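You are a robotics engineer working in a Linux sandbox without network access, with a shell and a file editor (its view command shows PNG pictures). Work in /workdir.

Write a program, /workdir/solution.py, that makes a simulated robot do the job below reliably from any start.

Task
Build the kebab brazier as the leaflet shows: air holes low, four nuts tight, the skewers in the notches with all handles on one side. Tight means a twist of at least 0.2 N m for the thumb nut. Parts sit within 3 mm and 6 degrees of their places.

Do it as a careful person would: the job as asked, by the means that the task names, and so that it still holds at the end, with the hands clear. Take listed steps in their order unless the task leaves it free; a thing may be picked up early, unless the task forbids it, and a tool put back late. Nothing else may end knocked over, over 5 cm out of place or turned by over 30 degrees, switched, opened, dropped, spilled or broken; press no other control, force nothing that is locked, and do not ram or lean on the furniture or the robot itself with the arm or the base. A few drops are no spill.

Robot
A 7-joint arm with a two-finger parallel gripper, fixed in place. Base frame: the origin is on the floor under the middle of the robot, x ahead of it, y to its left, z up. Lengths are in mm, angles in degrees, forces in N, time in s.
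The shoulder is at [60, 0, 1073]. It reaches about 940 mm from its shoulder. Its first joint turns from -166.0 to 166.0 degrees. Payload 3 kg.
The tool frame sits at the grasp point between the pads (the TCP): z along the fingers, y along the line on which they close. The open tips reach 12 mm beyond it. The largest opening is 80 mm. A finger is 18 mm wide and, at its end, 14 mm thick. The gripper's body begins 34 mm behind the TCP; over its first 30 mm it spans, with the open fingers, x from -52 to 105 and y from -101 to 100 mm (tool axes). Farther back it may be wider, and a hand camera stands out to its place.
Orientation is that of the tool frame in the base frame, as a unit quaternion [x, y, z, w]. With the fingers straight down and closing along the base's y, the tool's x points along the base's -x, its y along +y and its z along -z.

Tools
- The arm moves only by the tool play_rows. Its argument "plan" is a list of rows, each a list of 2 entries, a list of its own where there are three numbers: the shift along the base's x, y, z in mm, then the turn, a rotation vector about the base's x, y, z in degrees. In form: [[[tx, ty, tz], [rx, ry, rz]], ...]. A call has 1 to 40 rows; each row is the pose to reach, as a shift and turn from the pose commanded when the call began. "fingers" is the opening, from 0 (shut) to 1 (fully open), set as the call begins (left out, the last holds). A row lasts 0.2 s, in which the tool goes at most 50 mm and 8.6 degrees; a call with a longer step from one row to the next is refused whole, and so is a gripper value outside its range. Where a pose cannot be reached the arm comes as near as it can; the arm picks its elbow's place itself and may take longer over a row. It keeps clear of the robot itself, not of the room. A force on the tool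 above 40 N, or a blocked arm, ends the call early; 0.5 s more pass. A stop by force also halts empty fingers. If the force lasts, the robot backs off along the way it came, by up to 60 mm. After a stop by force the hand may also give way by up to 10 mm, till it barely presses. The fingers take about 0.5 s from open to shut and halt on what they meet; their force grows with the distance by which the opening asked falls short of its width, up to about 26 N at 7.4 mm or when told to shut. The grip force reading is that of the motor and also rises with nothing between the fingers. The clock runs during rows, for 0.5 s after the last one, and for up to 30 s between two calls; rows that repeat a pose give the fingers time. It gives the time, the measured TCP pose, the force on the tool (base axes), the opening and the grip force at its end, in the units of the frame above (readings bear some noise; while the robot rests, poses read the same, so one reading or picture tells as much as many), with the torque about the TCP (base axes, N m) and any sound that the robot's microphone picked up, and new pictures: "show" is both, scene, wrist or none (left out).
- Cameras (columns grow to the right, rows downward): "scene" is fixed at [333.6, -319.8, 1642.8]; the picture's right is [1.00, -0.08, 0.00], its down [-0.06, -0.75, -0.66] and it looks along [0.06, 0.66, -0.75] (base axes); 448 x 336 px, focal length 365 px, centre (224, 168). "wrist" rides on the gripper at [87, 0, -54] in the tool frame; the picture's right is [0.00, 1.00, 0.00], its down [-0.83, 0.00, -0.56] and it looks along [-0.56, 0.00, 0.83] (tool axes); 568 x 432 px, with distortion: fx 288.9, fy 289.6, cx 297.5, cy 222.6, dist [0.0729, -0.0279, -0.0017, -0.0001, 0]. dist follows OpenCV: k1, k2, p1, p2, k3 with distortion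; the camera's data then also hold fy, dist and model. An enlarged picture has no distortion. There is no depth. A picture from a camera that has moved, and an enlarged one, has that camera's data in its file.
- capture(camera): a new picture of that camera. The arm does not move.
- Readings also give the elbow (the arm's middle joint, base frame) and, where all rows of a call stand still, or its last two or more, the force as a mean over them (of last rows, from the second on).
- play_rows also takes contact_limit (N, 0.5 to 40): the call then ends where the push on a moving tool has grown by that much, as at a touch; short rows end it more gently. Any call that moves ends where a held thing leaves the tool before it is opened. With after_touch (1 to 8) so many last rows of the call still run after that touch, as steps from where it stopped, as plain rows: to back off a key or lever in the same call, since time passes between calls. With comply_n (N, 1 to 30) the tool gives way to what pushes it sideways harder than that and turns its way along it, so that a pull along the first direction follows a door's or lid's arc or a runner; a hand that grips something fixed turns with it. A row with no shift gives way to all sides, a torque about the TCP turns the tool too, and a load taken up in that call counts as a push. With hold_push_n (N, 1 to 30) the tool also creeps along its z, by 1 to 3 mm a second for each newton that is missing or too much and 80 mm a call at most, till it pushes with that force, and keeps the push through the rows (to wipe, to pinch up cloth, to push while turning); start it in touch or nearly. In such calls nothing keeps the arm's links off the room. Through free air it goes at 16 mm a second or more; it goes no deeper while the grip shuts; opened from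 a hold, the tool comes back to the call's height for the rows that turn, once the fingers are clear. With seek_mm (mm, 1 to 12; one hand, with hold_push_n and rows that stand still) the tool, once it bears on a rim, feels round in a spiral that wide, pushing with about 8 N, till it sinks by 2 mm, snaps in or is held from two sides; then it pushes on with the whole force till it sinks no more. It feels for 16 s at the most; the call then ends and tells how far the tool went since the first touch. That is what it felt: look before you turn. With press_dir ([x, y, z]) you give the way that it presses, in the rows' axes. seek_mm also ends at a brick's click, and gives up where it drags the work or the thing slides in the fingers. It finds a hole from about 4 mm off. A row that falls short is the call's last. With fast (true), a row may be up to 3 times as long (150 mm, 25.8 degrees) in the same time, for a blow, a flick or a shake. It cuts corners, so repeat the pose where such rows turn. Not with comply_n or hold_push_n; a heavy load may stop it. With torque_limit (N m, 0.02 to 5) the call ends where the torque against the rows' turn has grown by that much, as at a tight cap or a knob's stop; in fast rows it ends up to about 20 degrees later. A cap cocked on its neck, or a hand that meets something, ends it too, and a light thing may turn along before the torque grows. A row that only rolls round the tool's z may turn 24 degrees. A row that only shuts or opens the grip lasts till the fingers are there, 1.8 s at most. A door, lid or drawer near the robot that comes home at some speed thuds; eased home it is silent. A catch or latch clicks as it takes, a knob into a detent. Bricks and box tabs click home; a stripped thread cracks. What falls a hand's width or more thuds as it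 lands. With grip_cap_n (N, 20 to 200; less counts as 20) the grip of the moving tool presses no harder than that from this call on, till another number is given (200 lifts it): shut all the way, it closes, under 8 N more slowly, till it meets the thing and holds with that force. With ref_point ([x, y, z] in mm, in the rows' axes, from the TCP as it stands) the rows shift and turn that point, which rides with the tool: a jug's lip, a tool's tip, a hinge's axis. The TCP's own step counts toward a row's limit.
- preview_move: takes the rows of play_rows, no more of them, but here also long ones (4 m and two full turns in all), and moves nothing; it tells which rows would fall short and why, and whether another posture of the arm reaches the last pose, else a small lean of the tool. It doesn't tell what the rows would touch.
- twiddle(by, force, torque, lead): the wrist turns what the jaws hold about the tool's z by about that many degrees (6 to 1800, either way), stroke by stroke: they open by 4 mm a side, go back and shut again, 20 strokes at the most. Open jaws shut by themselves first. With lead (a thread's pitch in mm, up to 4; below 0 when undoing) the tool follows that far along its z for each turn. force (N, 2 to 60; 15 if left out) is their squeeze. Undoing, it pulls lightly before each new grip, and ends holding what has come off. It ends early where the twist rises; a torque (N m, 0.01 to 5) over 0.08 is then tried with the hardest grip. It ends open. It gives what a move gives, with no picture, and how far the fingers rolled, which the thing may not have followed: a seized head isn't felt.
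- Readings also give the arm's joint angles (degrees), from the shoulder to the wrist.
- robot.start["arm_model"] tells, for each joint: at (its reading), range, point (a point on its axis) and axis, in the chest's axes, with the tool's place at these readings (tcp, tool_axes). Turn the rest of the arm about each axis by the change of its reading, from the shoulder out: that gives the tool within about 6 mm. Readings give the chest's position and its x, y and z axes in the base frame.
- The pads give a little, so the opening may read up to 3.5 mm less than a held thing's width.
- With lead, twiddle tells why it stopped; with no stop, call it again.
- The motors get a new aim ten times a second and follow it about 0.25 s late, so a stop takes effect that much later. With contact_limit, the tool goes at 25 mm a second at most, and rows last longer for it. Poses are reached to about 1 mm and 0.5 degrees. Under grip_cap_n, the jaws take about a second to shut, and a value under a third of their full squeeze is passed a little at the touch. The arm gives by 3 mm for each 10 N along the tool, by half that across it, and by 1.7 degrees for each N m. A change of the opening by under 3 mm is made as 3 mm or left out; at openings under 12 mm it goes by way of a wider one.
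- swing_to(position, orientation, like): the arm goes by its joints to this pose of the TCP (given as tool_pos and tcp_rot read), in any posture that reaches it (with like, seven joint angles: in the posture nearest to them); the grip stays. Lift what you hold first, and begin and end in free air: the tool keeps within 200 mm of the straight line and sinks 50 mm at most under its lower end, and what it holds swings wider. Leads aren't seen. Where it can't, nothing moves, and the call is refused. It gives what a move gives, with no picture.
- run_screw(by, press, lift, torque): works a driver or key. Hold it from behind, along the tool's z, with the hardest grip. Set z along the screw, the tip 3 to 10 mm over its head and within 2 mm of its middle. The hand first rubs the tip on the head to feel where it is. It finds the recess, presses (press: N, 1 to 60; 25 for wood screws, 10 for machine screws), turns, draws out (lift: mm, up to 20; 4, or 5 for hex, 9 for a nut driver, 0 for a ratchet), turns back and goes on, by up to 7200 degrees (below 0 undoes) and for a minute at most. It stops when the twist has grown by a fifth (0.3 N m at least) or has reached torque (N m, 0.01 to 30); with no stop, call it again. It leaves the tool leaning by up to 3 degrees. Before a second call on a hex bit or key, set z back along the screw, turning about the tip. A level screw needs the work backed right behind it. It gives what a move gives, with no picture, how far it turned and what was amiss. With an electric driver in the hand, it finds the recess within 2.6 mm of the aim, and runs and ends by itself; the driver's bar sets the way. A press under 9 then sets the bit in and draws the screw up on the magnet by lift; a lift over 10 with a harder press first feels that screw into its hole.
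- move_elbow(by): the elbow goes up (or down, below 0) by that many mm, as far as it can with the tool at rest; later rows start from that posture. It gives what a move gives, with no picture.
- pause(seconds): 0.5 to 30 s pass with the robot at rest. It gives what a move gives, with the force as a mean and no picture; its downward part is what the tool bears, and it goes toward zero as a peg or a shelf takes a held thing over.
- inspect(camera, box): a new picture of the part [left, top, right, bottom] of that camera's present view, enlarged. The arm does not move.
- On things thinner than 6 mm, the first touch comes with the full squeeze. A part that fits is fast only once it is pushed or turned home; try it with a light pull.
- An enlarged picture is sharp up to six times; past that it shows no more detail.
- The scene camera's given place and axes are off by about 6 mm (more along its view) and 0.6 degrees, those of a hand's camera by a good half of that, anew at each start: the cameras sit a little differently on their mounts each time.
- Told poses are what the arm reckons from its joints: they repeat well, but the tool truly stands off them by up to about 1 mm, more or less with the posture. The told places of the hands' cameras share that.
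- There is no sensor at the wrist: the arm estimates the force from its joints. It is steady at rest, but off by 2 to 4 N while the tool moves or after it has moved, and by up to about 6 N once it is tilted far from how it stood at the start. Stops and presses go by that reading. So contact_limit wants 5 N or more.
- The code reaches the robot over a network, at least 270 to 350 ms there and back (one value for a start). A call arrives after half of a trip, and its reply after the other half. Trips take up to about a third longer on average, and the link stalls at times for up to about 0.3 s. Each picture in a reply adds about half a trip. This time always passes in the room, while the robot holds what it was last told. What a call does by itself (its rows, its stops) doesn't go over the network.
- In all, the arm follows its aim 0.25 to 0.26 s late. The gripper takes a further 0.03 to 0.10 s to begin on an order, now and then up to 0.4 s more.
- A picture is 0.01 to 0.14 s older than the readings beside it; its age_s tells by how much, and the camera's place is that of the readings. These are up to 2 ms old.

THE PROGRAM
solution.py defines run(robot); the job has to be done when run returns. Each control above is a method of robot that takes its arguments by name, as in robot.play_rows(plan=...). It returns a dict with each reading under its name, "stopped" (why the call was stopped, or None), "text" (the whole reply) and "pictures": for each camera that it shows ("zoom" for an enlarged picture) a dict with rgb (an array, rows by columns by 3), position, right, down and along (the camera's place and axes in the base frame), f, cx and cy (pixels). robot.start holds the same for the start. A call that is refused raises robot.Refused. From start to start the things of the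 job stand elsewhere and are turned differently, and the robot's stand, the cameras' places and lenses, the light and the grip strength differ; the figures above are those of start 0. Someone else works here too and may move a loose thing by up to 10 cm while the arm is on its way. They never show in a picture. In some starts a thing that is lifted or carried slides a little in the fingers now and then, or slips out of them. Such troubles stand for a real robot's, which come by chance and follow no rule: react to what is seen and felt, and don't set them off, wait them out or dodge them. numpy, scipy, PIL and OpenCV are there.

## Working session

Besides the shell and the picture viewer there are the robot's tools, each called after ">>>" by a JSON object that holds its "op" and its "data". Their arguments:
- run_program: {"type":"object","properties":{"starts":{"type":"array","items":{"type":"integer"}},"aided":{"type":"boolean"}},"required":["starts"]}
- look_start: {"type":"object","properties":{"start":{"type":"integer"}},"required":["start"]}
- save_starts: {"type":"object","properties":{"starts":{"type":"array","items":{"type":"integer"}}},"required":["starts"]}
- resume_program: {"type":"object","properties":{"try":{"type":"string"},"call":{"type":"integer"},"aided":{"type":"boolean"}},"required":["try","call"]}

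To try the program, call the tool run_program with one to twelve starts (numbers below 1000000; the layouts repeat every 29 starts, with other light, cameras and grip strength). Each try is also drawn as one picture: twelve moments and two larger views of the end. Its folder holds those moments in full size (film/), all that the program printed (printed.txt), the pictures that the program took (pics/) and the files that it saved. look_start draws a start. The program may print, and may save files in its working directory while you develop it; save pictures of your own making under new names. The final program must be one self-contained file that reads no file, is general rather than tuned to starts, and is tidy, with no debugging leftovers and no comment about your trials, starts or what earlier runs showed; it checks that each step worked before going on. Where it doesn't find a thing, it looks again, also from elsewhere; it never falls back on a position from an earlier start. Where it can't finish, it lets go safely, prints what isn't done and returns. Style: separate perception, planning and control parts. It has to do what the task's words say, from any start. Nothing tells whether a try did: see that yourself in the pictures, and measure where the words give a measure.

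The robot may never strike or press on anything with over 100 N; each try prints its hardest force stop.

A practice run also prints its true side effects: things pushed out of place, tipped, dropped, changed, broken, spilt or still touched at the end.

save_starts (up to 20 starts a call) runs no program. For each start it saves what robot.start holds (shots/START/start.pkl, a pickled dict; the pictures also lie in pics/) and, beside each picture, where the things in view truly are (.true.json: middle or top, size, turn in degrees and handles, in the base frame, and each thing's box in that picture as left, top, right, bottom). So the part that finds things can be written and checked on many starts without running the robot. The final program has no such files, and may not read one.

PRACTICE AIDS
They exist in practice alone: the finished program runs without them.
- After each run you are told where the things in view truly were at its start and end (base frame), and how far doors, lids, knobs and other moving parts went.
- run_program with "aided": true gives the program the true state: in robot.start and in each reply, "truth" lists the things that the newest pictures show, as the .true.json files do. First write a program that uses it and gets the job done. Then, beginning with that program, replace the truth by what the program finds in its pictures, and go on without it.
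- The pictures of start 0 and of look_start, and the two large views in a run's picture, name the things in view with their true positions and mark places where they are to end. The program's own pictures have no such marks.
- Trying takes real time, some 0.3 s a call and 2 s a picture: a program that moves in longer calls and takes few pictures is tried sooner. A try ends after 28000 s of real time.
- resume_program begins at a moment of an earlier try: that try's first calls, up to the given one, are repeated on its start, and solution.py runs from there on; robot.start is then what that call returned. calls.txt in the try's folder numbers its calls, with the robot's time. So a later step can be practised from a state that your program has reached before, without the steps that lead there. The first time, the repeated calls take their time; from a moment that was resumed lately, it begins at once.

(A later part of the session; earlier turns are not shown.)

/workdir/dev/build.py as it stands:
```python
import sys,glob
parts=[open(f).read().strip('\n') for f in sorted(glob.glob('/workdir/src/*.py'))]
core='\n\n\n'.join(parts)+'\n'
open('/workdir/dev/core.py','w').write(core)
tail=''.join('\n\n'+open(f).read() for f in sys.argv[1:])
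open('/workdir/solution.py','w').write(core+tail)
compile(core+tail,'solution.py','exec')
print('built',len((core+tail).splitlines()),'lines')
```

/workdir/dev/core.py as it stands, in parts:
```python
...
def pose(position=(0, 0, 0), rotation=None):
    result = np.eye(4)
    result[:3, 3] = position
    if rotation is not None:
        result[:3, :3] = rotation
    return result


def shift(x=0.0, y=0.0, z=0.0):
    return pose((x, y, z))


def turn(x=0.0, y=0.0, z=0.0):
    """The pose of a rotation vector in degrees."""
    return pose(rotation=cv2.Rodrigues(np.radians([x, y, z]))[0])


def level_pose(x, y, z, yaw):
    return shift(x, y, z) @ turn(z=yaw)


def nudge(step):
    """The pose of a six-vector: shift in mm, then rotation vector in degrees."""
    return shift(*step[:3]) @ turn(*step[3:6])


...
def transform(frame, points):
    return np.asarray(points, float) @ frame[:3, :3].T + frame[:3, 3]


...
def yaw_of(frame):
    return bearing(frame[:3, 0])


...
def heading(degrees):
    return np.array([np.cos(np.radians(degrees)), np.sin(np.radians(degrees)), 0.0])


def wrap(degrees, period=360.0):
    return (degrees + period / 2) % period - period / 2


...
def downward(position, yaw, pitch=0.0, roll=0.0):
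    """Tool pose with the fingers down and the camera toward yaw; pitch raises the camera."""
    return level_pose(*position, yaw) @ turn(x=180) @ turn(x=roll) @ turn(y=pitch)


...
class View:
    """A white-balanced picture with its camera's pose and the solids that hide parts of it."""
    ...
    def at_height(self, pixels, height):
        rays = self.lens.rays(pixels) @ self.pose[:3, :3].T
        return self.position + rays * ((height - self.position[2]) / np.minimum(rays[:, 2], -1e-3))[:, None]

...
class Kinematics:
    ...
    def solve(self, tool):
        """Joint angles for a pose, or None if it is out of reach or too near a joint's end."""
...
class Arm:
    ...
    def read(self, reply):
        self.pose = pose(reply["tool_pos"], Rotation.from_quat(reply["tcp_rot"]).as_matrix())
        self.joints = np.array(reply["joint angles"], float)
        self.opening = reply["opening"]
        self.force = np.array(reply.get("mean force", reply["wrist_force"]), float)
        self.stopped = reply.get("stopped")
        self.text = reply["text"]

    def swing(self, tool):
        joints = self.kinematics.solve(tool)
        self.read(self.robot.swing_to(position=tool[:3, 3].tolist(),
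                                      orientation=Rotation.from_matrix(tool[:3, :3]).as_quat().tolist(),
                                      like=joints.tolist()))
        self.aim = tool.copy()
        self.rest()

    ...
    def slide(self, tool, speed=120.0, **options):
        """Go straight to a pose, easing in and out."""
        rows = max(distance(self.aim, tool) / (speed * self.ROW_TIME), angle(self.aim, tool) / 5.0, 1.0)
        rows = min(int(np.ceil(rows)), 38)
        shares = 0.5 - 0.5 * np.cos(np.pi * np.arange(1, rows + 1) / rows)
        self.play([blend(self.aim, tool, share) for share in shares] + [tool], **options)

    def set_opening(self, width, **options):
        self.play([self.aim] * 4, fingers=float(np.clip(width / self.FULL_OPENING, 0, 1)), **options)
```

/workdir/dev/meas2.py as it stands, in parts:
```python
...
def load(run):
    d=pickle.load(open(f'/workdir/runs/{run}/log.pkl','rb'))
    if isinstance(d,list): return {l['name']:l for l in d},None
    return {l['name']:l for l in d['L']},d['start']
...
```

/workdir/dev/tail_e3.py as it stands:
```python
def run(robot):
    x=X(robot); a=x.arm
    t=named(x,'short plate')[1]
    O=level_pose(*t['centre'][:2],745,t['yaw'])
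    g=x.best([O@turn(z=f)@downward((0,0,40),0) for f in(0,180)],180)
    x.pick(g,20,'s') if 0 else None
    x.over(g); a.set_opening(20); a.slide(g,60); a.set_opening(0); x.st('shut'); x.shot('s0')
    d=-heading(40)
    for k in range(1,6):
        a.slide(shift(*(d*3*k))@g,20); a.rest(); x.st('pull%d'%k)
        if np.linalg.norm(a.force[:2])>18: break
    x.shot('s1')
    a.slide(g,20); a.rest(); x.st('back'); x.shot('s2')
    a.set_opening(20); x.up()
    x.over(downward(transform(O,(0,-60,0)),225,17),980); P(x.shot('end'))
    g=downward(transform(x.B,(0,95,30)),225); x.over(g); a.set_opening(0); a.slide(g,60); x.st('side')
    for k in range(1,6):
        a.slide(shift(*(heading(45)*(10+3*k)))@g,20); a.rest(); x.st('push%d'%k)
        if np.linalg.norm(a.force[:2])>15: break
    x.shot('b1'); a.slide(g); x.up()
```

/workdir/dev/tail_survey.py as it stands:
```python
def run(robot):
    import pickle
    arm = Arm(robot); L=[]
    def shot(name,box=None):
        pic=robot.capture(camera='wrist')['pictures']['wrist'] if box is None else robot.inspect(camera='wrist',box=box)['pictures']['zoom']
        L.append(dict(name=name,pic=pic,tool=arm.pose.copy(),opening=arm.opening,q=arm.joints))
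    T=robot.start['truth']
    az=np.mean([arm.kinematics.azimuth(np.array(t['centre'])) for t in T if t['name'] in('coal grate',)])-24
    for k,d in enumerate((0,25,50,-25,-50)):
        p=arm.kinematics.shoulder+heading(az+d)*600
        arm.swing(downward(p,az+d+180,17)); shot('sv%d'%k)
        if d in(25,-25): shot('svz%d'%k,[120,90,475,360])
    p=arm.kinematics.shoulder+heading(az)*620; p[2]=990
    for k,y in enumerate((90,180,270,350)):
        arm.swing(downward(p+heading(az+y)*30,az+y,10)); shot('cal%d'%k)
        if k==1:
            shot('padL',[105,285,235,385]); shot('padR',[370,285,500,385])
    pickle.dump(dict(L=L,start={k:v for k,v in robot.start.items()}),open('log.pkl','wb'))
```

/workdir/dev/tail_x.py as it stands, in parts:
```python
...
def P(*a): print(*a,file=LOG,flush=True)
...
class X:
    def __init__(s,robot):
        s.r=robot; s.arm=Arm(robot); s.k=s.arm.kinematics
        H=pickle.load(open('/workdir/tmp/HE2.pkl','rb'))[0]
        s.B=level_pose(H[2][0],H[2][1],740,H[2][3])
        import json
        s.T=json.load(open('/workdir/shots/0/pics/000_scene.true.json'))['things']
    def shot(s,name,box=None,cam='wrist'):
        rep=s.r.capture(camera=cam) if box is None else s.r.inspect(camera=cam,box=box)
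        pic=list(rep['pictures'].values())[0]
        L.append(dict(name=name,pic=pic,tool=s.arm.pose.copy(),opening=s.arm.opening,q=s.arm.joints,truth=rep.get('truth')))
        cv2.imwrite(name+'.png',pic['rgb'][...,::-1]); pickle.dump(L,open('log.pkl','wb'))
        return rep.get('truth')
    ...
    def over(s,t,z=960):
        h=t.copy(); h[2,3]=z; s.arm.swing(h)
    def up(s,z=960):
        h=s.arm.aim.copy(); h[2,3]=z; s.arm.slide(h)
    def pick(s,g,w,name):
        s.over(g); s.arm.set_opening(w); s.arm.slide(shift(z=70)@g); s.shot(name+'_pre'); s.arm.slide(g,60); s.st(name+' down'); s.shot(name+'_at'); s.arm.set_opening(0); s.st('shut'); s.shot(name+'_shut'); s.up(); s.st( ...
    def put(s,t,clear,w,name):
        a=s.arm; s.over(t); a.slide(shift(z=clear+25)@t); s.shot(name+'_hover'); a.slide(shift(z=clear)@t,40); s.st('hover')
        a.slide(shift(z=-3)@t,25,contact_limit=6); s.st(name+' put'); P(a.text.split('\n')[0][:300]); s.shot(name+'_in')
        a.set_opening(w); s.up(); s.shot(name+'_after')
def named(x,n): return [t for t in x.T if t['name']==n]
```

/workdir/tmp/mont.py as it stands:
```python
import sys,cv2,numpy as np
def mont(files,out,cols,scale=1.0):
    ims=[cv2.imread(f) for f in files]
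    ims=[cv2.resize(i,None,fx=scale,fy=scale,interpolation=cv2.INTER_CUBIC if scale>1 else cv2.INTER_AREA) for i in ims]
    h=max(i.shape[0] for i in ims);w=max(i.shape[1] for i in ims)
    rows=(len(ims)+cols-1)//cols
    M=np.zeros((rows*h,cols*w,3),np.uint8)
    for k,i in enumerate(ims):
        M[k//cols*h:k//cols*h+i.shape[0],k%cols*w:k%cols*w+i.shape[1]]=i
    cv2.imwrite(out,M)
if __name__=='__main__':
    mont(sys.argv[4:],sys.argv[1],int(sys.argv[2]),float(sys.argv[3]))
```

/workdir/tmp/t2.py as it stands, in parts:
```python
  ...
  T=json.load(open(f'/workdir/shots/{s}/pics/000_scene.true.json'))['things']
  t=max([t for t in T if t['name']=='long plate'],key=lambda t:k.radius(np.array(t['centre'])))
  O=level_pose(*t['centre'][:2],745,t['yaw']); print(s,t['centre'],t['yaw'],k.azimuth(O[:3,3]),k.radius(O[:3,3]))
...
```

View /workdir/tmp/a.png

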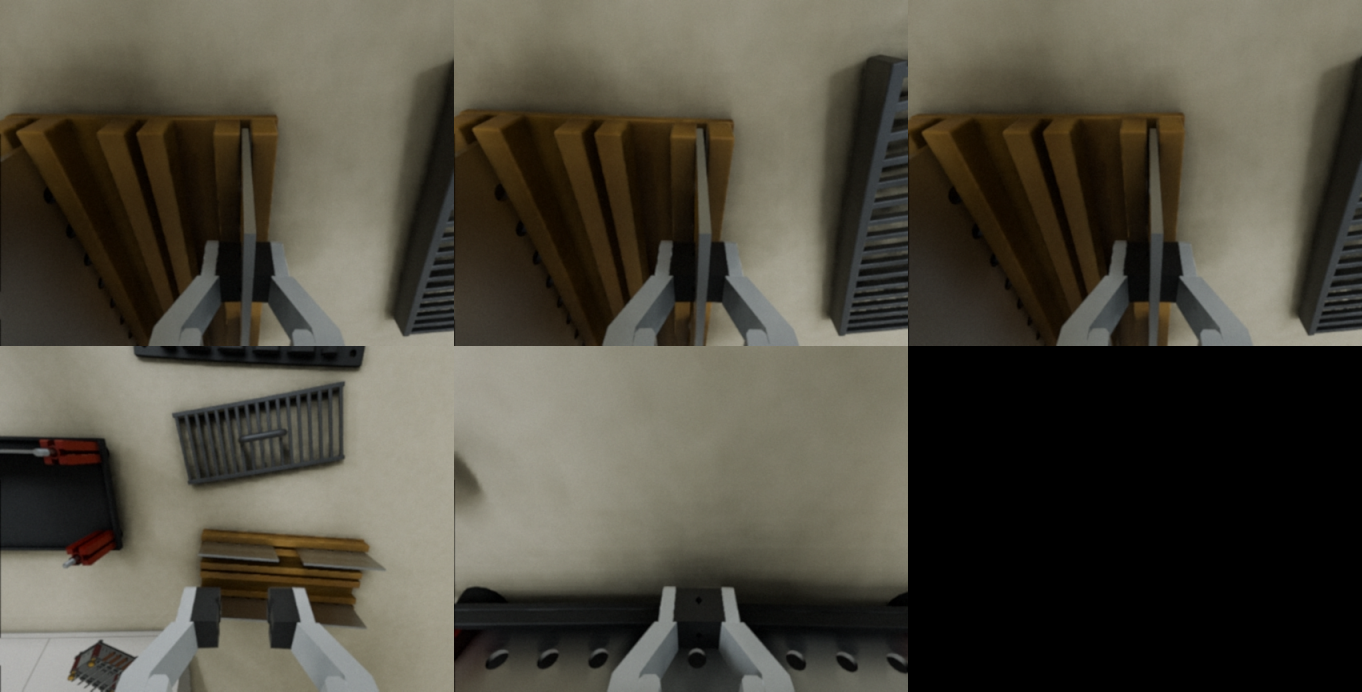

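```bash
cd /workdir
cat > dev/tail_e2.py <<'EOF'
def run(robot):
    x=X(robot); a=x.arm
    def job(t,name,grips,places,clear,w,wo,zooms,leans=(0,)):
        O=level_pose(*t['centre'][:2],t['foot_top_z'][0],t['yaw'])
        for G,lean in product(grips,leans):
            ok=lambda T:x.k.solve(T) is not None and x.k.solve(shift(z=159)@T) is not None
            gs=[O@turn(x=lean)@turn(z=f)@G for f in(0,180) if ok(O@turn(x=lean)@turn(z=f)@G)]
            ps=[x.B@p@turn(z=f)@G for p in places for f in(0,180) if ok(x.B@p@turn(z=f)@G)]
            if gs and ps: break
        P(name,'grip',G[:3,3],G[:3,2],lean)
        x.pick(gs[0],w,name)
        for i,z in enumerate(zooms): x.shot(name+'_z%d'%i,z)
        x.put(ps[0],clear,wo,name)
    pl=lambda off:[downward((off,0,56),0,p) for p in(0,10,20,30)]
    job(named(x,'long plate')[1],'long1',pl(27),[level_pose(0,-55,18,0)],68,24,16,[[250,0,345,72],[200,130,400,400]],(0,3,5,7))
    for i,(t,y) in enumerate(zip(named(x,'short plate'),(115,-115))):
        job(t,'short%d'%i,pl(0),[level_pose(y,0,18,90)],68,20,16,[[200,100,400,252],[200,130,400,400]],(0,3))
    job(named(x,'coal grate')[0],'grate',[downward((0,0,48),0,0)],[level_pose(0,0,18,0)],70,30,24,[])
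    for i,(t,y) in enumerate(zip(named(x,'notched rail'),(55,-55))):
        job(t,'rail%d'%i,[downward((0,0,20),0,0)],[level_pose(0,y,80,0)],26,24,18,[[200,0,400,152]])
    x.over(downward(transform(x.B,(0,0,0)),225,17),980); x.shot('end')
EOF
python3 dev/build.py dev/tail_x.py dev/tail_e2.py
```

```text
built 529 lines
```

>>> {"op": "resume_program", "data": {"try": "010_start0", "call": 111}}

```text
start 0: the program ran to its end; ended at 412 s after 137 calls; force stops 0; side effects: none; picture: runs/012_start0/film.png
truly, at the start (base frame, mm): corner post middle [287.0, 336.0, 771.0], turned -158.0 degrees; corner post middle [423.0, 654.0, 771.0], turned -127.0 degrees; corner post middle [183.0, 349.0, 771.0], turned -143.0 degrees; corner post middle [464.0, 529.0, 771.0], turned 22.0 degrees; long plate middle [212.0, 778.0, 775.0], turned -50.0 degrees; short plate middle [139.0, 800.0, 775.0], turned -50.0 degrees; notched rail middle [4.0, 521.0, 749.0], turned -48.0 degrees; long plate middle [244.0, 805.0, 775.0], turned -50.0 degrees; short plate middle [222.0, 702.0, 775.0], turned -50.0 degrees; notched rail middle [51.0, 549.0, 749.0], turned -47.0 degrees; coal grate middle [103.0, 623.0, 766.0], turned -36.0 degrees; short skewer middle [498.0, 275.0, 764.0], turned -46.0 degrees; short skewer middle [696.0, 111.0, 746.0], turned -28.0 degrees; short skewer middle [592.0, 257.0, 764.0], turned -47.0 degrees; short skewer middle [623.0, 225.0, 764.0], turned -47.0 degrees; short skewer middle [653.0, 193.0, 764.0], turned -47.0 degrees
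truly, at the end (base frame, mm): corner post middle [260.0, 494.0, 789.0], turned -135.0 degrees; corner post middle [423.0, 331.0, 789.0], turned -135.0 degrees; corner post middle [501.0, 409.0, 789.0], turned -135.0 degrees; corner post middle [338.0, 572.0, 789.0], turned 45.0 degrees; long plate middle [341.0, 412.0, 788.0], turned 135.0 degrees; short plate middle [300.0, 533.0, 788.0], turned -135.0 degrees; notched rail middle [342.0, 413.0, 829.0], turned 135.0 degrees; long plate middle [420.0, 490.0, 788.0], turned 135.0 degrees; short plate middle [463.0, 371.0, 788.0], turned -135.0 degrees; notched rail middle [31.0, 631.0, 749.0], turned -47.0 degrees; coal grate middle [381.0, 451.0, 784.0], turned 135.0 degrees; short skewer middle [498.0, 275.0, 764.0], turned -46.0 degrees; short skewer middle [696.0, 111.0, 746.0], turned -28.0 degrees; short skewer middle [592.0, 257.0, 764.0], turned -47.0 degrees; short skewer middle [623.0, 225.0, 764.0], turned -47.0 degrees; short skewer middle [653.0, 193.0, 764.0], turned -47.0 degrees
```

```bash
cd /workdir/runs/012_start0; grep -v clock out.txt | cut -c1-130 ; python3 ../../tmp/mont.py ../../tmp/a.png 4 0.75 long1_at.png long1_held.png short0_held.png short0_hover.png grate_pre.png grate_held.png grate_hover.png grate_in.png rail0_pre.png rail0_held.png rail0_hover.png rail0_in.png rail1_pre.png rail1_held.png rail0_after.png end.png; tail -1 calls.txt
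```

```text
long1 grip [27.  0. 56.] [ 0. -0. -1.] 5
long1 down pos [ 319.18 -146.95   61.  ] F [ 2.4  0.1 -1.1] o 24.4 stop None
shut pos [ 319.18 -147.37   61.3 ] F [ 3.07  0.68 -0.99] o 2.4 stop None
lifted pos [ 318.68 -147.02  219.6 ] F [ 2.7  0.2 -3. ] o 2.4 stop None
hover pos [ 27.4  -54.92 142.5 ] F [ 3.2  0.7 -1.2] o 2.4 stop None
long1 put pos [ 27.47 -55.41  74.3 ] F [ 2.   0.2 -2. ] o 2.4 stop stopped in row 16: the force on the tool changed by as much as 
short0 grip [ 0.  0. 56.] [ 0. -0. -1.] 3
short0 down pos [416.56 -73.68  60.6 ] F [3.4 0.1 1.1] o 20.4 stop None
shut pos [416.63 -73.61  60.7 ] F [3.09 0.01 1.11] o 2.2 stop None
lifted pos [416.7  -73.68 220.2 ] F [ 2.1  0.1 -1.7] o 2.2 stop None
hover pos [115.55  -0.02 142.3 ] F [2.8 0.8 0.5] o 2.2 stop None
short0 put pos [115.27   0.13  73.7 ] F [ 1.  -2.2  4.3] o 2.2 stop None
short1 grip [ 0.  0. 56.] [ 0. -0. -1.] 0
short1 down pos [288.44 -65.92  61.4 ] F [3.2 1.8 0.7] o 20.2 stop None
shut pos [288.44 -65.78  61.5 ] F [2.85 1.58 0.74] o 2.2 stop None
lifted pos [288.3 -66.2 220.4] F [ 2.  -0.1 -1.8] o 2.2 stop None
hover pos [-114.97   -0.53  141.8 ] F [ 2.1  0.1 -0.5] o 2.2 stop None
short1 put pos [-114.83   -0.53   74.3 ] F [ 1.  -0.1  1.3] o 2.2 stop stopped in row 15: the force on the tool changed by as much
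grate grip [ 0.  0. 48.] [ 0. -0. -1.] 0
grate down pos [316.8   73.67  47.4 ] F [1.9 0.8 0.7] o 30.2 stop None
shut pos [316.95  73.82  47.6 ] F [1.6  0.66 0.67] o 7.6 stop None
lifted pos [316.87  73.6  219.3 ] F [ 1.6 -0.1 -4.7] o 7.6 stop None
hover pos [ -0.13  -0.34 135.9 ] F [ 2.6  0.8 -2.9] o 7.6 stop None
grate put pos [-0.13 -0.2  65.6 ] F [ 1.6  1.  -2.7] o 7.6 stop stopped in row 16: the force on the tool changed by as much as was
rail0 grip [ 0.  0. 20.] [ 0. -0. -1.] 0
rail0 down pos [315.05 215.74  19.6 ] F [ 1.5  1.3 -0.2] o 24.5 stop None
shut pos [315.12 215.67  19.8 ] F [1.5  0.84 0.13] o 5.9 stop None
lifted pos [314.69 216.52 219.5 ] F [ 2.2  0.7 -5.1] o 5.9 stop None
hover pos [ -0.59  55.09 125.8 ] F [ 3.3  0.5 -2.1] o 5.9 stop None
rail0 put pos [ 0.19 54.32 99.9 ] F [ 2.3  1.  -2.5] o 5.9 stop stopped in row 7: the force on the tool changed by as much as was 
rail1 grip [ 0.  0. 20.] [ 0. -0. -1.] 0
rail1 down pos [301.29 163.09  19.8 ] F [2.1 1.8 1.4] o 23.9 stop None
shut pos [301.36 163.16  19.9 ] F [2.03 1.76 1.26] o 0.0 stop None
lifted pos [301.5  162.87 219.8 ] F [ 2.4  1.1 -0.3] o 0.0 stop None
hover pos [  0.04 -55.07 125.7 ] F [2.7 1.  1.6] o 0.0 stop None
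rail1 put pos [  0.04 -55.07  96.9 ] F [2.1 0.5 0.6] o 0.0 stop None
248 412.0 s capture
```

View /workdir/tmp/a.png

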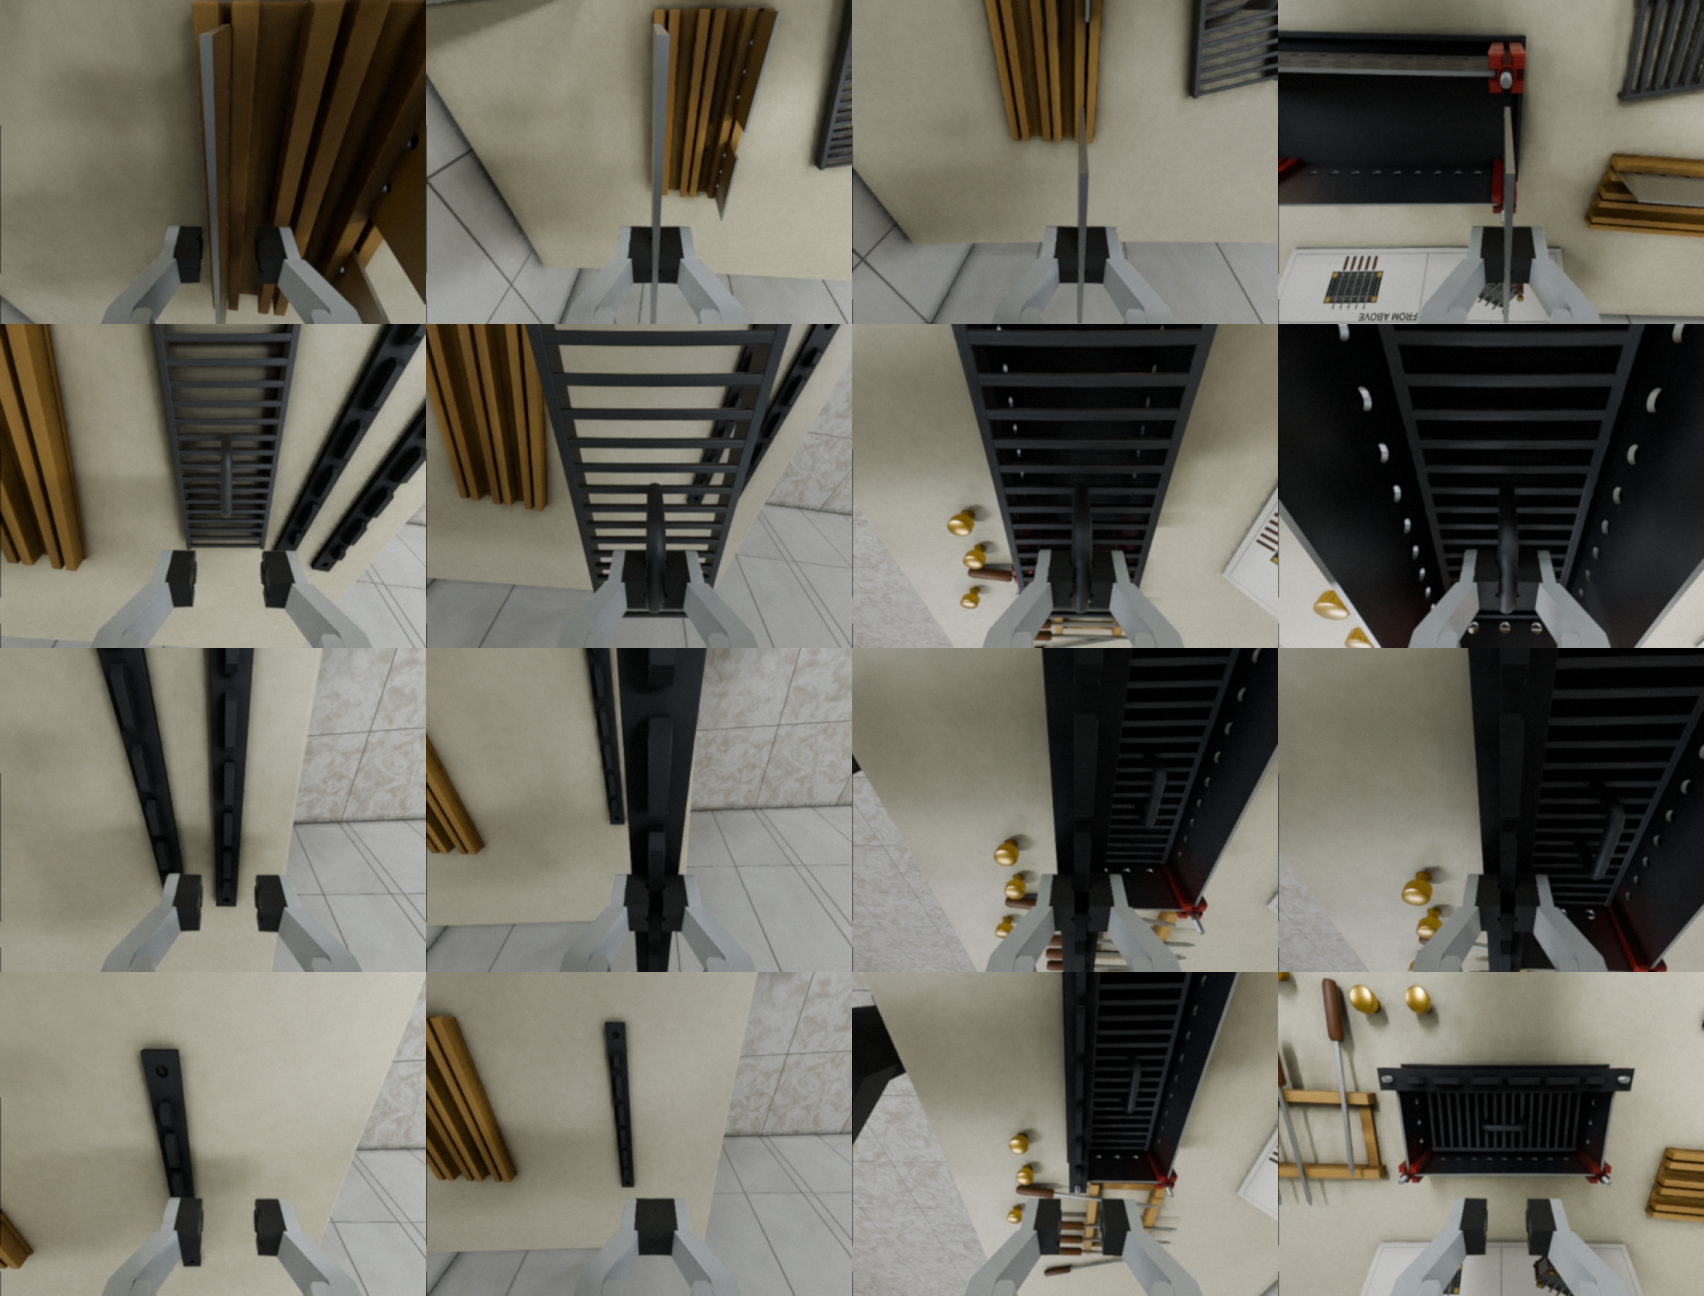

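```bash
cd /workdir; cat >> dev/tail_x.py <<'EOF'
def job(x,t,name,grips,places,clear,w,wo,zooms,leans=(0,)):
    O=level_pose(*t['centre'][:2],t['foot_top_z'][0],t['yaw'])
    for G,lean in product(grips,leans):
        ok=lambda T:x.k.solve(T) is not None and x.k.solve(shift(z=159)@T) is not None
        gs=[O@turn(x=lean)@turn(z=f)@G for f in(0,180) if ok(O@turn(x=lean)@turn(z=f)@G)]
        ps=[x.B@p@turn(z=f)@G for p in places for f in(0,180) if ok(x.B@p@turn(z=f)@G)]
        if gs and ps: break
    x.pick(gs[0],w,name)
    for i,z in enumerate(zooms): x.shot(name+'_z%d'%i,z)
    x.put(ps[0],clear,wo,name)
HE0=nudge(pickle.load(open('/workdir/tmp/HE2.pkl','rb'))[0][0])
def nut_at(x,p):
    for k in range(2):
        x.arm.swing(downward(np.array([p[0],p[1],900.])-heading(225)*40,225,34)); x.shot('nl')
        v=View(L[-1]['pic'],HE0); m=((v.rgb[...,1]-v.rgb[...,2])/(v.rgb[...,1]+v.rgb[...,2]+12)>.25).astype(np.uint8)
        m=cv2.morphologyEx(m,cv2.MORPH_CLOSE,np.ones((9,9)))
        n,lab,st,cen=cv2.connectedComponentsWithStats(m); c=[v.at_height([cen[i]],764)[0] for i in range(1,n) if st[i,4]>200]
        p=min(c,key=lambda q:np.linalg.norm(q[:2]-p[:2]))
    P('nut',p); return p
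EOF
cat > dev/tail_e4.py <<'EOF'
def run(robot):
    x=X(robot); a=x.arm
    job(x,dict(centre=[31,631],foot_top_z=[740],yaw=-47),'rail1',[downward((0,0,20),0,0)],[level_pose(0,-55,80,0)],26,24,18,[])
    p=nut_at(x,np.array([353,281.]))
    g=downward((p[0],p[1],766),225); x.pick(g,44,'nut0'); x.shot('nut0_z',[220,230,380,390])
    t=downward(transform(x.B,(115,55,126)),225)
    x.over(t); a.slide(shift(z=25)@t); x.shot('nut0_hover'); a.slide(shift(z=4)@t,40); x.st('hover')
    a.slide(shift(z=-14)@t,15,contact_limit=5); x.st('touch'); x.shot('nut0_touch')
    for k in range(4):
        r=robot.twiddle(by=1800,lead=1.0,torque=0.3); a.read(r); a.aim=a.pose.copy(); x.st('tw'); P(r['text']); P({k:v for k,v in r.items() if k not in('text','pictures','truth')}); x.shot('nut0_tw%d'%k)
        if r['stopped']: break
    x.up(); x.shot('end')
EOF
python3 dev/build.py dev/tail_x.py dev/tail_e4.py
```

```text
built 539 lines
```

>>> {"op": "resume_program", "data": {"try": "012_start0", "call": 248}}

```text
start 0: the program ran to its end; ended at 652 s after 54 calls; force stops 0; side effects: none; picture: runs/013_start0/film.png
truly, at the start (base frame, mm): corner post middle [287.0, 336.0, 771.0], turned -158.0 degrees; corner post middle [423.0, 654.0, 771.0], turned -127.0 degrees; corner post middle [183.0, 349.0, 771.0], turned -143.0 degrees; corner post middle [464.0, 529.0, 771.0], turned 22.0 degrees; long plate middle [212.0, 778.0, 775.0], turned -50.0 degrees; short plate middle [139.0, 800.0, 775.0], turned -50.0 degrees; notched rail middle [4.0, 521.0, 749.0], turned -48.0 degrees; long plate middle [244.0, 805.0, 775.0], turned -50.0 degrees; short plate middle [222.0, 702.0, 775.0], turned -50.0 degrees; notched rail middle [51.0, 549.0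, 749.0], turned -47.0 degrees; coal grate middle [103.0, 623.0, 766.0], turned -36.0 degrees; short skewer middle [498.0, 275.0, 764.0], turned -46.0 degrees; short skewer middle [696.0, 111.0, 746.0], turned -28.0 degrees; short skewer middle [592.0, 257.0, 764.0], turned -47.0 degrees; short skewer middle [623.0, 225.0, 764.0], turned -47.0 degrees; short skewer middle [653.0, 193.0, 764.0], turned -47.0 degrees
truly, at the end (base frame, mm): corner post middle [259.0, 493.0, 789.0], turned -134.0 degrees; corner post middle [423.0, 331.0, 789.0], turned -135.0 degrees; corner post middle [501.0, 410.0, 789.0], turned -135.0 degrees; corner post middle [337.0, 571.0, 789.0], turned 45.0 degrees; long plate middle [341.0, 412.0, 788.0], turned 135.0 degrees; short plate middle [299.0, 533.0, 788.0], turned -135.0 degrees; notched rail middle [342.0, 412.0, 829.0], turned 135.0 degrees; long plate middle [419.0, 490.0, 788.0], turned 136.0 degrees; short plate middle [462.0, 371.0, 788.0], turned -135.0 degrees; notched rail middle [420.0, 490.0, 829.0], turned 135.0 degrees; coal grate middle [381.0, 451.0, 784.0], turned 135.0 degrees; short skewer middle [498.0, 275.0, 764.0], turned -46.0 degrees; short skewer middle [696.0, 111.0, 746.0], turned -28.0 degrees; short skewer middle [592.0, 257.0, 764.0], turned -47.0 degrees; short skewer middle [623.0, 225.0, 764.0], turned -47.0 degrees; short skewer middle [653.0, 193.0, 764.0], turned -47.0 degrees
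```

```bash
cd /workdir/runs/013_start0; grep -v -E "^(clock|tool_pos|tcp_rot|elbow|chest|opening|gripper_f)" out.txt | cut -c1-420 | tail -42 ; python3 ../../tmp/mont.py ../../tmp/a.png 4 0.75 nut0_pre.png nut0_held.png nut0_z.png nut0_hover.png nut0_touch.png nut0_tw0.png nut0_tw1.png end.png; tail -14 calls.txt
```

```text
rail1 down pos [373.61 119.1   19.8 ] F [3.  0.5 0.9] o 23.9 stop None
shut pos [373.68 119.31  19.9 ] F [ 2.61 -0.31  1.14] o 5.9 stop None
lifted pos [373.75 118.95 219.8 ] F [ 1.5  0.3 -5.2] o 5.9 stop None
hover pos [ -0.53 -55.21 125.9 ] F [ 2.8 -0.1 -2.4] o 5.9 stop None
rail1 put pos [ -0.81 -55.78  99.8 ] F [ 3.1 -0.6 -1.5] o 5.9 stop stopped in row 7: the force on the tool changed by as much as was asked; the commanded pose now lies on the row's line, as far along as the tool got
nut [352.91 282.84 764.  ]
nut0 down pos [-100.19  138.53   25.6 ] F [2.  0.3 0.5] o 44.0 stop None
shut pos [-100.19  138.53   25.5 ] F [1.73 0.4  0.36] o 25.2 stop None
lifted pos [-100.12  138.74  219.7 ] F [ 3.2  0.7 -1.9] o 25.2 stop None
hover pos [114.88  54.5  129.9 ] F [ 3.2  0.9 -0.1] o 25.2 stop None
touch pos [114.88  53.8  118.8 ] F [2.8 1.  2.1] o 25.2 stop stopped in row 5: the force on the tool changed by as much as was asked; the commanded pose now lies on the row's line, as far along as the tool got
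tw pos [114.89  55.07 116.  ] F [3.01 1.29 0.06] o 39.3 stop None
wrist_force: [3.2, 1.3, 0.0]
mean force: [3.01, 1.29, 0.06]
torque: [-0.23, 0.24, -0.03]
joint angles: [103.0, 21.5, -33.6, 130.6, 21.6, 32.7, 118.8]
fingers rolled: 1010.0
strokes: 7
{'stopped': None, 'clock': 545.3, 'tool_pos': [259.6, 493.8, 856.0], 'tcp_rot': [0.544, 0.839, 0.005, 0.001], 'wrist_force': [3.2, 1.3, 0.0], 'mean force': [3.01, 1.29, 0.06], 'torque': [-0.23, 0.24, -0.03], 'opening': 39.3, 'gripper_force': 0.0, 'joint angles': [103.0, 21.5, -33.6, 130.6, 21.6, 32.7, 118.8], 'elbow': [63.8, 184.9, 1341.9], 'chest position': [0.0, 0.1, 1073.0], 'chest axes': [[1.0, 0.0, 0.0], [0.0, 1
tw pos [114.39  55.   113.2 ] F [ 2.33  0.57 -0.7 ] o 40.2 stop None
wrist_force: [2.5, 0.5, -1.0]
mean force: [2.33, 0.57, -0.7]
torque: [-0.06, 0.22, 0.17]
joint angles: [103.3, 22.2, -33.9, 130.2, 22.8, 33.4, 118.6]
fingers rolled: 900.0
strokes: 6
{'stopped': None, 'clock': 605.6, 'tool_pos': [260.0, 493.5, 853.2], 'tcp_rot': [0.549, 0.836, -0.001, -0.001], 'wrist_force': [2.5, 0.5, -1.0], 'mean force': [2.33, 0.57, -0.7], 'torque': [-0.06, 0.22, 0.17], 'opening': 40.2, 'gripper_force': 0.0, 'joint angles': [103.3, 22.2, -33.9, 130.2, 22.8, 33.4, 118.6], 'elbow': [63.1, 188.0, 1340.0], 'chest position': [0.0, 0.1, 1073.0], 'chest axes': [[1.0, 0.0, 0.0], [0.0,
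tw pos [114.6   55.92 112.3 ] F [1.93 0.25 0.11] o 39.8 stop the twist at the wrist rose to the torque asked for
wrist_force: [2.0, 0.2, 0.2]
mean force: [1.93, 0.25, 0.11]
torque: [-0.13, 0.15, -0.13]
joint angles: [61.3, 18.4, 6.5, 131.0, -4.2, 31.0, -22.5]
fingers rolled: 307.0
strokes: 5
stopped: the twist at the wrist rose to the torque asked for
{'stopped': 'the twist at the wrist rose to the torque asked for', 'clock': 649.0, 'tool_pos': [259.2, 493.0, 852.3], 'tcp_rot': [0.728, -0.685, 0.001, 0.001], 'wrist_force': [2.0, 0.2, 0.2], 'mean force': [1.93, 0.25, 0.11], 'torque': [-0.13, 0.15, -0.13], 'opening': 39.8, 'gripper_force': 0.2, 'joint angles': [61.3, 18.4, 6.5, 131.0, -4.2, 31.0, -22.5], 'elbow': [137.1, 160.0, 1347.1], 'chest position': [0.0, 0.1, 
289 476.7 s pause
290 479.1 s play_rows
291 479.5 s capture
292 481.3 s play_rows
293 483.2 s play_rows
294 483.6 s capture
295 545.3 s twiddle
296 545.7 s capture
297 605.6 s twiddle
298 605.9 s capture
299 649.0 s twiddle
300 649.4 s capture
301 651.6 s play_rows
302 651.9 s capture
```

View /workdir/tmp/a.png

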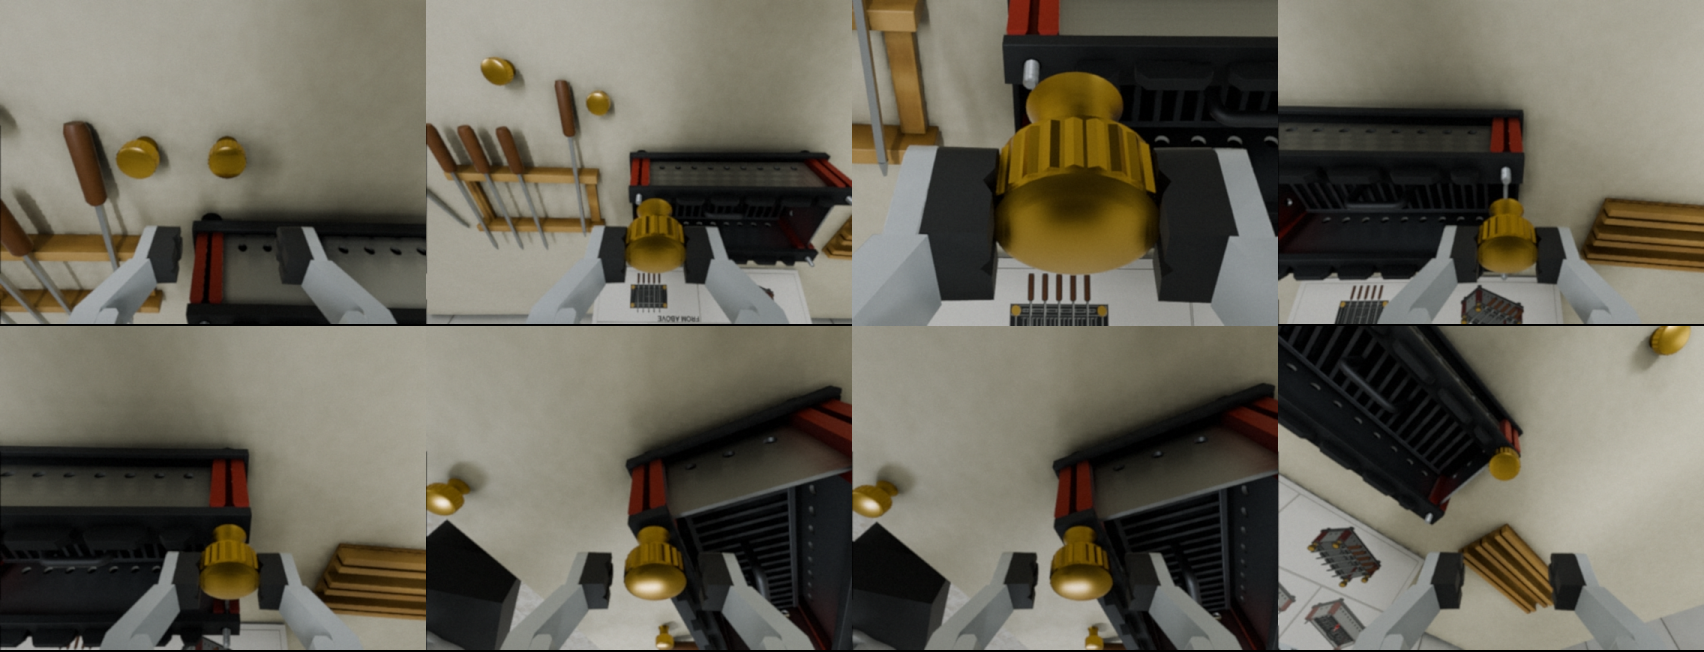

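```bash
cd /workdir; cat > dev/tail_e5.py <<'EOF'
def run(robot):
    x=X(robot); a=x.arm
    def rd(m):
        r=robot.play_rows(plan=[[[0,0,0],[0,0,0]]]*3,show='wrist'); a.read(r)
        n=[t for t in r.get('truth',[]) if 'nut' in t['name'] and t['centre'][2]>800]
        P(m,'yaw %.1f'%yaw_of(a.pose),'tq',r['torque'],'F',r['wrist_force'],'o',r['opening'],r['gripper_force'],n, r['text'] if 'sound' in r['text'] else '')
    rd('start')
    g=a.aim.copy()
    for k in range(1,4): a.slide(g@turn(z=-10*k)); rd('free back')
    for k in range(2,-1,-1): a.slide(g@turn(z=-10*k)); rd('free fwd')
    a.set_opening(0); rd('shut')
    for k in range(1,22): a.slide(g@turn(z=3*k)); rd('fwd')
    a.set_opening(40); rd('open'); g=a.aim.copy()
    a.set_opening(0); rd('shut')
    for k in range(1,12): a.slide(g@turn(z=-4*k)); rd('back')
    a.set_opening(40)
EOF
python3 dev/build.py dev/tail_x.py dev/tail_e5.py
```

```text
built 543 lines
```

>>> {"op": "resume_program", "data": {"try": "013_start0", "call": 299, "aided": true}}

```text
start 0: the program ran to its end; ended at 776 s after 84 calls; force stops 0; side effects: none; picture: runs/014_start0/film.png
truly, at the start (base frame, mm): corner post middle [287.0, 336.0, 771.0], turned -158.0 degrees; corner post middle [423.0, 654.0, 771.0], turned -127.0 degrees; corner post middle [183.0, 349.0, 771.0], turned -143.0 degrees; corner post middle [464.0, 529.0, 771.0], turned 22.0 degrees; long plate middle [212.0, 778.0, 775.0], turned -50.0 degrees; short plate middle [139.0, 800.0, 775.0], turned -50.0 degrees; notched rail middle [4.0, 521.0, 749.0], turned -48.0 degrees; long plate middle [244.0, 805.0, 775.0], turned -50.0 degrees; short plate middle [222.0, 702.0, 775.0], turned -50.0 degrees; notched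 rail middle [51.0, 549.0, 749.0], turned -47.0 degrees; coal grate middle [103.0, 623.0, 766.0], turned -36.0 degrees; short skewer middle [498.0, 275.0, 764.0], turned -46.0 degrees; short skewer middle [696.0, 111.0, 746.0], turned -28.0 degrees; short skewer middle [592.0, 257.0, 764.0], turned -47.0 degrees; short skewer middle [623.0, 225.0, 764.0], turned -47.0 degrees; short skewer middle [653.0, 193.0, 764.0], turned -47.0 degrees
truly, at the end (base frame, mm): corner post middle [259.0, 493.0, 789.0], turned -134.0 degrees; corner post middle [423.0, 331.0, 789.0], turned -135.0 degrees; corner post middle [501.0, 410.0, 789.0], turned -135.0 degrees; corner post middle [337.0, 571.0, 789.0], turned 45.0 degrees; long plate middle [341.0, 412.0, 788.0], turned 135.0 degrees; short plate middle [299.0, 533.0, 788.0], turned -135.0 degrees; notched rail middle [342.0, 412.0, 829.0], turned 135.0 degrees; long plate middle [419.0, 490.0, 788.0], turned 136.0 degrees; short plate middle [462.0, 371.0, 788.0], turned -135.0 degrees; notched rail middle [420.0, 489.0, 829.0], turned 135.0 degrees; coal grate middle [381.0, 451.0, 784.0], turned 135.0 degrees; short skewer middle [498.0, 275.0, 764.0], turned -46.0 degrees; short skewer middle [696.0, 111.0, 746.0], turned -28.0 degrees; short skewer middle [592.0, 257.0, 764.0], turned -47.0 degrees; short skewer middle [623.0, 225.0, 764.0], turned -47.0 degrees; short skewer middle [653.0, 193.0, 764.0], turned -47.0 degrees
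```

```bash
cd /workdir/runs/014_start0; sed "s/'name': 'thumb nut', //; s/'size.*'yaw/'yaw/" out.txt | cut -c1-220
```

```text
start yaw -86.5 tq [-0.13, 0.14, -0.13] F [2.0, 0.3, 0.1] o 39.8 0.1 [] 
free back yaw -76.5 tq [-0.17, 0.0, -0.04] F [0.8, 1.0, 0.8] o 39.8 0.0 [] 
free back yaw -66.7 tq [-0.01, -0.09, -0.09] F [2.7, 0.8, -0.6] o 39.8 0.0 [] 
free back yaw -56.8 tq [-0.21, 0.13, -0.15] F [2.7, 0.9, -0.7] o 39.8 0.1 [] 
free fwd yaw -66.4 tq [-0.21, 0.12, -0.19] F [2.2, 1.0, -0.2] o 39.8 0.0 [] 
free fwd yaw -76.4 tq [-0.08, 0.31, -0.1] F [2.3, 0.7, -0.5] o 39.8 0.0 [] 
free fwd yaw -86.6 tq [0.0, 0.23, -0.14] F [1.2, 1.0, -0.7] o 39.8 0.1 [] 
shut yaw -86.6 tq [-0.04, 0.05, -0.16] F [0.7, 1.1, -0.8] o 24.6 26.1 [] 
fwd yaw -89.4 tq [0.05, 0.06, 0.27] F [1.1, 0.8, -0.9] o 24.6 26.0 [] 
fwd yaw -92.3 tq [-0.17, 0.08, 0.26] F [1.3, 0.9, -1.0] o 24.6 26.1 [] 
fwd yaw -95.3 tq [-0.17, -0.03, 0.0] F [1.9, 0.5, -1.3] o 24.8 25.5 [] 
fwd yaw -98.2 tq [-0.24, -0.16, -0.17] F [1.3, 0.8, -0.6] o 25.1 25.6 [] 
fwd yaw -101.4 tq [-0.07, 0.52, -0.05] F [2.2, 0.4, -0.4] o 25.1 25.7 [] 
fwd yaw -104.4 tq [-0.13, 0.56, 0.11] F [2.4, 0.4, 0.6] o 25.2 25.2 [] 
fwd yaw -107.5 tq [0.04, 0.45, -0.06] F [2.3, -0.2, 0.5] o 25.2 25.9 [] 
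fwd yaw -110.5 tq [-0.05, 0.13, 0.02] F [1.5, -0.3, 0.7] o 25.1 25.4 [] 
fwd yaw -113.5 tq [0.07, 0.51, -0.17] F [2.5, 0.2, -0.2] o 24.9 26.5 [] 
fwd yaw -116.8 tq [-0.11, 0.09, -0.39] F [2.0, 0.9, -0.5] o 24.6 26.3 [] 
fwd yaw -119.5 tq [0.09, 0.07, -0.02] F [1.7, 0.8, -0.7] o 24.6 25.9 [] 
fwd yaw -122.1 tq [-0.05, 0.23, -0.08] F [1.6, 1.0, -0.6] o 24.6 25.8 [] 
fwd yaw -125.4 tq [0.18, 0.25, 0.0] F [1.4, 0.7, -0.8] o 24.8 26.1 [] 
fwd yaw -128.2 tq [-0.34, 0.04, -0.07] F [1.7, 0.5, 0.0] o 24.9 25.9 [] 
fwd yaw -131.2 tq [-0.27, -0.01, 0.0] F [1.7, 1.3, -0.8] o 25.1 26.1 [] 
fwd yaw -134.2 tq [-0.05, 0.29, 0.23] F [1.8, 1.5, -0.6] o 25.2 26.8 [] 
fwd yaw -137.5 tq [-0.21, 0.26, 0.13] F [1.7, 1.2, -0.4] o 25.2 25.3 [] 
fwd yaw -140.5 tq [-0.09, 0.21, 0.05] F [1.6, -0.1, -1.1] o 25.2 25.9 [] 
fwd yaw -143.4 tq [0.04, 0.48, -0.19] F [2.2, 0.4, -0.6] o 25.1 26.1 [] 
fwd yaw -146.6 tq [0.03, 0.28, -0.18] F [2.2, 1.1, -1.0] o 24.8 25.5 [] 
fwd yaw -149.5 tq [0.12, 0.49, -0.31] F [2.5, 0.4, -0.4] o 24.6 25.9 [] 
open yaw -149.5 tq [-0.02, 0.31, -0.25] F [2.6, 0.4, -0.5] o 39.8 0.1 [] 
shut yaw -149.7 tq [0.11, 0.46, -0.33] F [2.4, 0.4, -0.3] o 24.6 26.1 [] 
back yaw -145.8 tq [-0.03, 0.05, -0.32] F [2.0, 0.9, -0.9] o 24.6 25.5 [] 
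back yaw -141.8 tq [-0.12, -0.05, -0.26] F [2.5, 1.4, -1.2] o 24.6 26.2 [] 
back yaw -137.7 tq [-0.19, 0.05, -0.11] F [1.4, 2.1, -1.6] o 24.6 25.8 [] 
back yaw -133.7 tq [-0.07, 0.36, -0.28] F [1.7, 0.0, -0.7] o 24.6 26.0 [] 
back yaw -129.7 tq [-0.03, 0.21, -0.14] F [1.5, 0.5, -0.7] o 24.6 26.1 [] 
back yaw -125.5 tq [-0.03, 0.31, -0.24] F [2.6, 0.3, 0.1] o 24.6 25.5 [] 
back yaw -121.7 tq [0.14, 0.22, -0.26] F [1.4, 0.0, -0.3] o 24.6 25.9 [] 
back yaw -117.7 tq [-0.05, 0.25, -0.08] F [1.2, 0.8, -0.4] o 24.6 26.3 [] 
back yaw -113.8 tq [-0.06, 0.22, -0.1] F [2.5, 1.7, -0.8] o 24.6 26.0 [] 
back yaw -109.5 tq [0.11, 0.14, -0.14] F [2.6, 1.6, -0.3] o 24.6 26.3 [] 
back yaw -105.7 tq [0.04, 0.24, -0.09] F [1.7, 1.3, 0.3] o 24.6 25.7 [] 
```

```bash
cd /workdir; cat > dev/tail_e5.py <<'EOF'
def run(robot):
    x=X(robot); a=x.arm
    def rd(m):
        T=[]
        for i in range(3):
            r=robot.pause(seconds=.5); a.read(r); T.append(r['torque'][2])
        P(m,'yaw %.1f'%yaw_of(a.pose),'lag %.2f'%wrap(yaw_of(a.pose)-yaw_of(a.aim)),'tq',T,'o',r['opening'])
    t=x.shot('a',[220,230,380,390]); P([ (q['name'],q['centre'],{k:v for k,v in q.items() if k not in('name','centre','size','box')}) for q in t])
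    g=a.aim.copy(); a.set_opening(0); rd('shut')
    for k in range(1,40): a.slide(g@turn(z=2*k)); rd('fwd')
    a.set_opening(40); rd('open')
    t=x.shot('b',[220,230,380,390]); P([ (q['name'],q['centre'],{k:v for k,v in q.items() if k not in('name','centre','size','box')}) for q in t if 'nut' in q['name']])
    for tq in (0.3,0.45,0.8):
        r=robot.twiddle(by=180,lead=1.0,torque=tq); a.read(r); a.aim=a.pose.copy(); P(tq,r['stopped'],r['fingers rolled'],r['strokes'],r['text'].split('chest axes')[1][50:])
        t=x.shot('c',[220,230,380,390]); P([ (q['name'],q['centre'],{k:v for k,v in q.items() if k not in('name','centre','size','box')}) for q in t if 'nut' in q['name']])
EOF
python3 dev/build.py dev/tail_x.py dev/tail_e5.py; tail -1 runs/014_start0/calls.txt
```

```text
built 542 lines
383 775.8 s play_rows
```

>>> {"op": "resume_program", "data": {"try": "014_start0", "call": 383, "aided": true}}

```text
start 0: the program ran to its end; ended at 1071 s after 172 calls; force stops 0; side effects: none; picture: runs/015_start0/film.png
truly, at the start (base frame, mm): corner post middle [287.0, 336.0, 771.0], turned -158.0 degrees; corner post middle [423.0, 654.0, 771.0], turned -127.0 degrees; corner post middle [183.0, 349.0, 771.0], turned -143.0 degrees; corner post middle [464.0, 529.0, 771.0], turned 22.0 degrees; long plate middle [212.0, 778.0, 775.0], turned -50.0 degrees; short plate middle [139.0, 800.0, 775.0], turned -50.0 degrees; notched rail middle [4.0, 521.0, 749.0], turned -48.0 degrees; long plate middle [244.0, 805.0, 775.0], turned -50.0 degrees; short plate middle [222.0, 702.0, 775.0], turned -50.0 degrees; notched rail middle [51.0, 549.0, 749.0], turned -47.0 degrees; coal grate middle [103.0, 623.0, 766.0], turned -36.0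 degrees; short skewer middle [498.0, 275.0, 764.0], turned -46.0 degrees; short skewer middle [696.0, 111.0, 746.0], turned -28.0 degrees; short skewer middle [592.0, 257.0, 764.0], turned -47.0 degrees; short skewer middle [623.0, 225.0, 764.0], turned -47.0 degrees; short skewer middle [653.0, 193.0, 764.0], turned -47.0 degrees
truly, at the end (base frame, mm): corner post middle [259.0, 493.0, 789.0], turned -134.0 degrees; corner post middle [422.0, 331.0, 789.0], turned -134.0 degrees; corner post middle [500.0, 409.0, 789.0], turned -135.0 degrees; corner post middle [336.0, 571.0, 789.0], turned 45.0 degrees; long plate middle [341.0, 411.0, 788.0], turned 135.0 degrees; short plate middle [298.0, 532.0, 788.0], turned -135.0 degrees; notched rail middle [341.0, 412.0, 829.0], turned 135.0 degrees; long plate middle [418.0, 490.0, 788.0], turned 136.0 degrees; short plate middle [462.0, 371.0, 788.0], turned -134.0 degrees; notched rail middle [419.0, 489.0, 829.0], turned 136.0 degrees; coal grate middle [380.0, 450.0, 784.0], turned 136.0 degrees; short skewer middle [498.0, 275.0, 764.0], turned -46.0 degrees; short skewer middle [696.0, 111.0, 746.0], turned -28.0 degrees; short skewer middle [592.0, 257.0, 764.0], turned -47.0 degrees; short skewer middle [623.0, 225.0, 764.0], turned -47.0 degrees; short skewer middle [653.0, 193.0, 764.0], turned -47.0 degrees
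```

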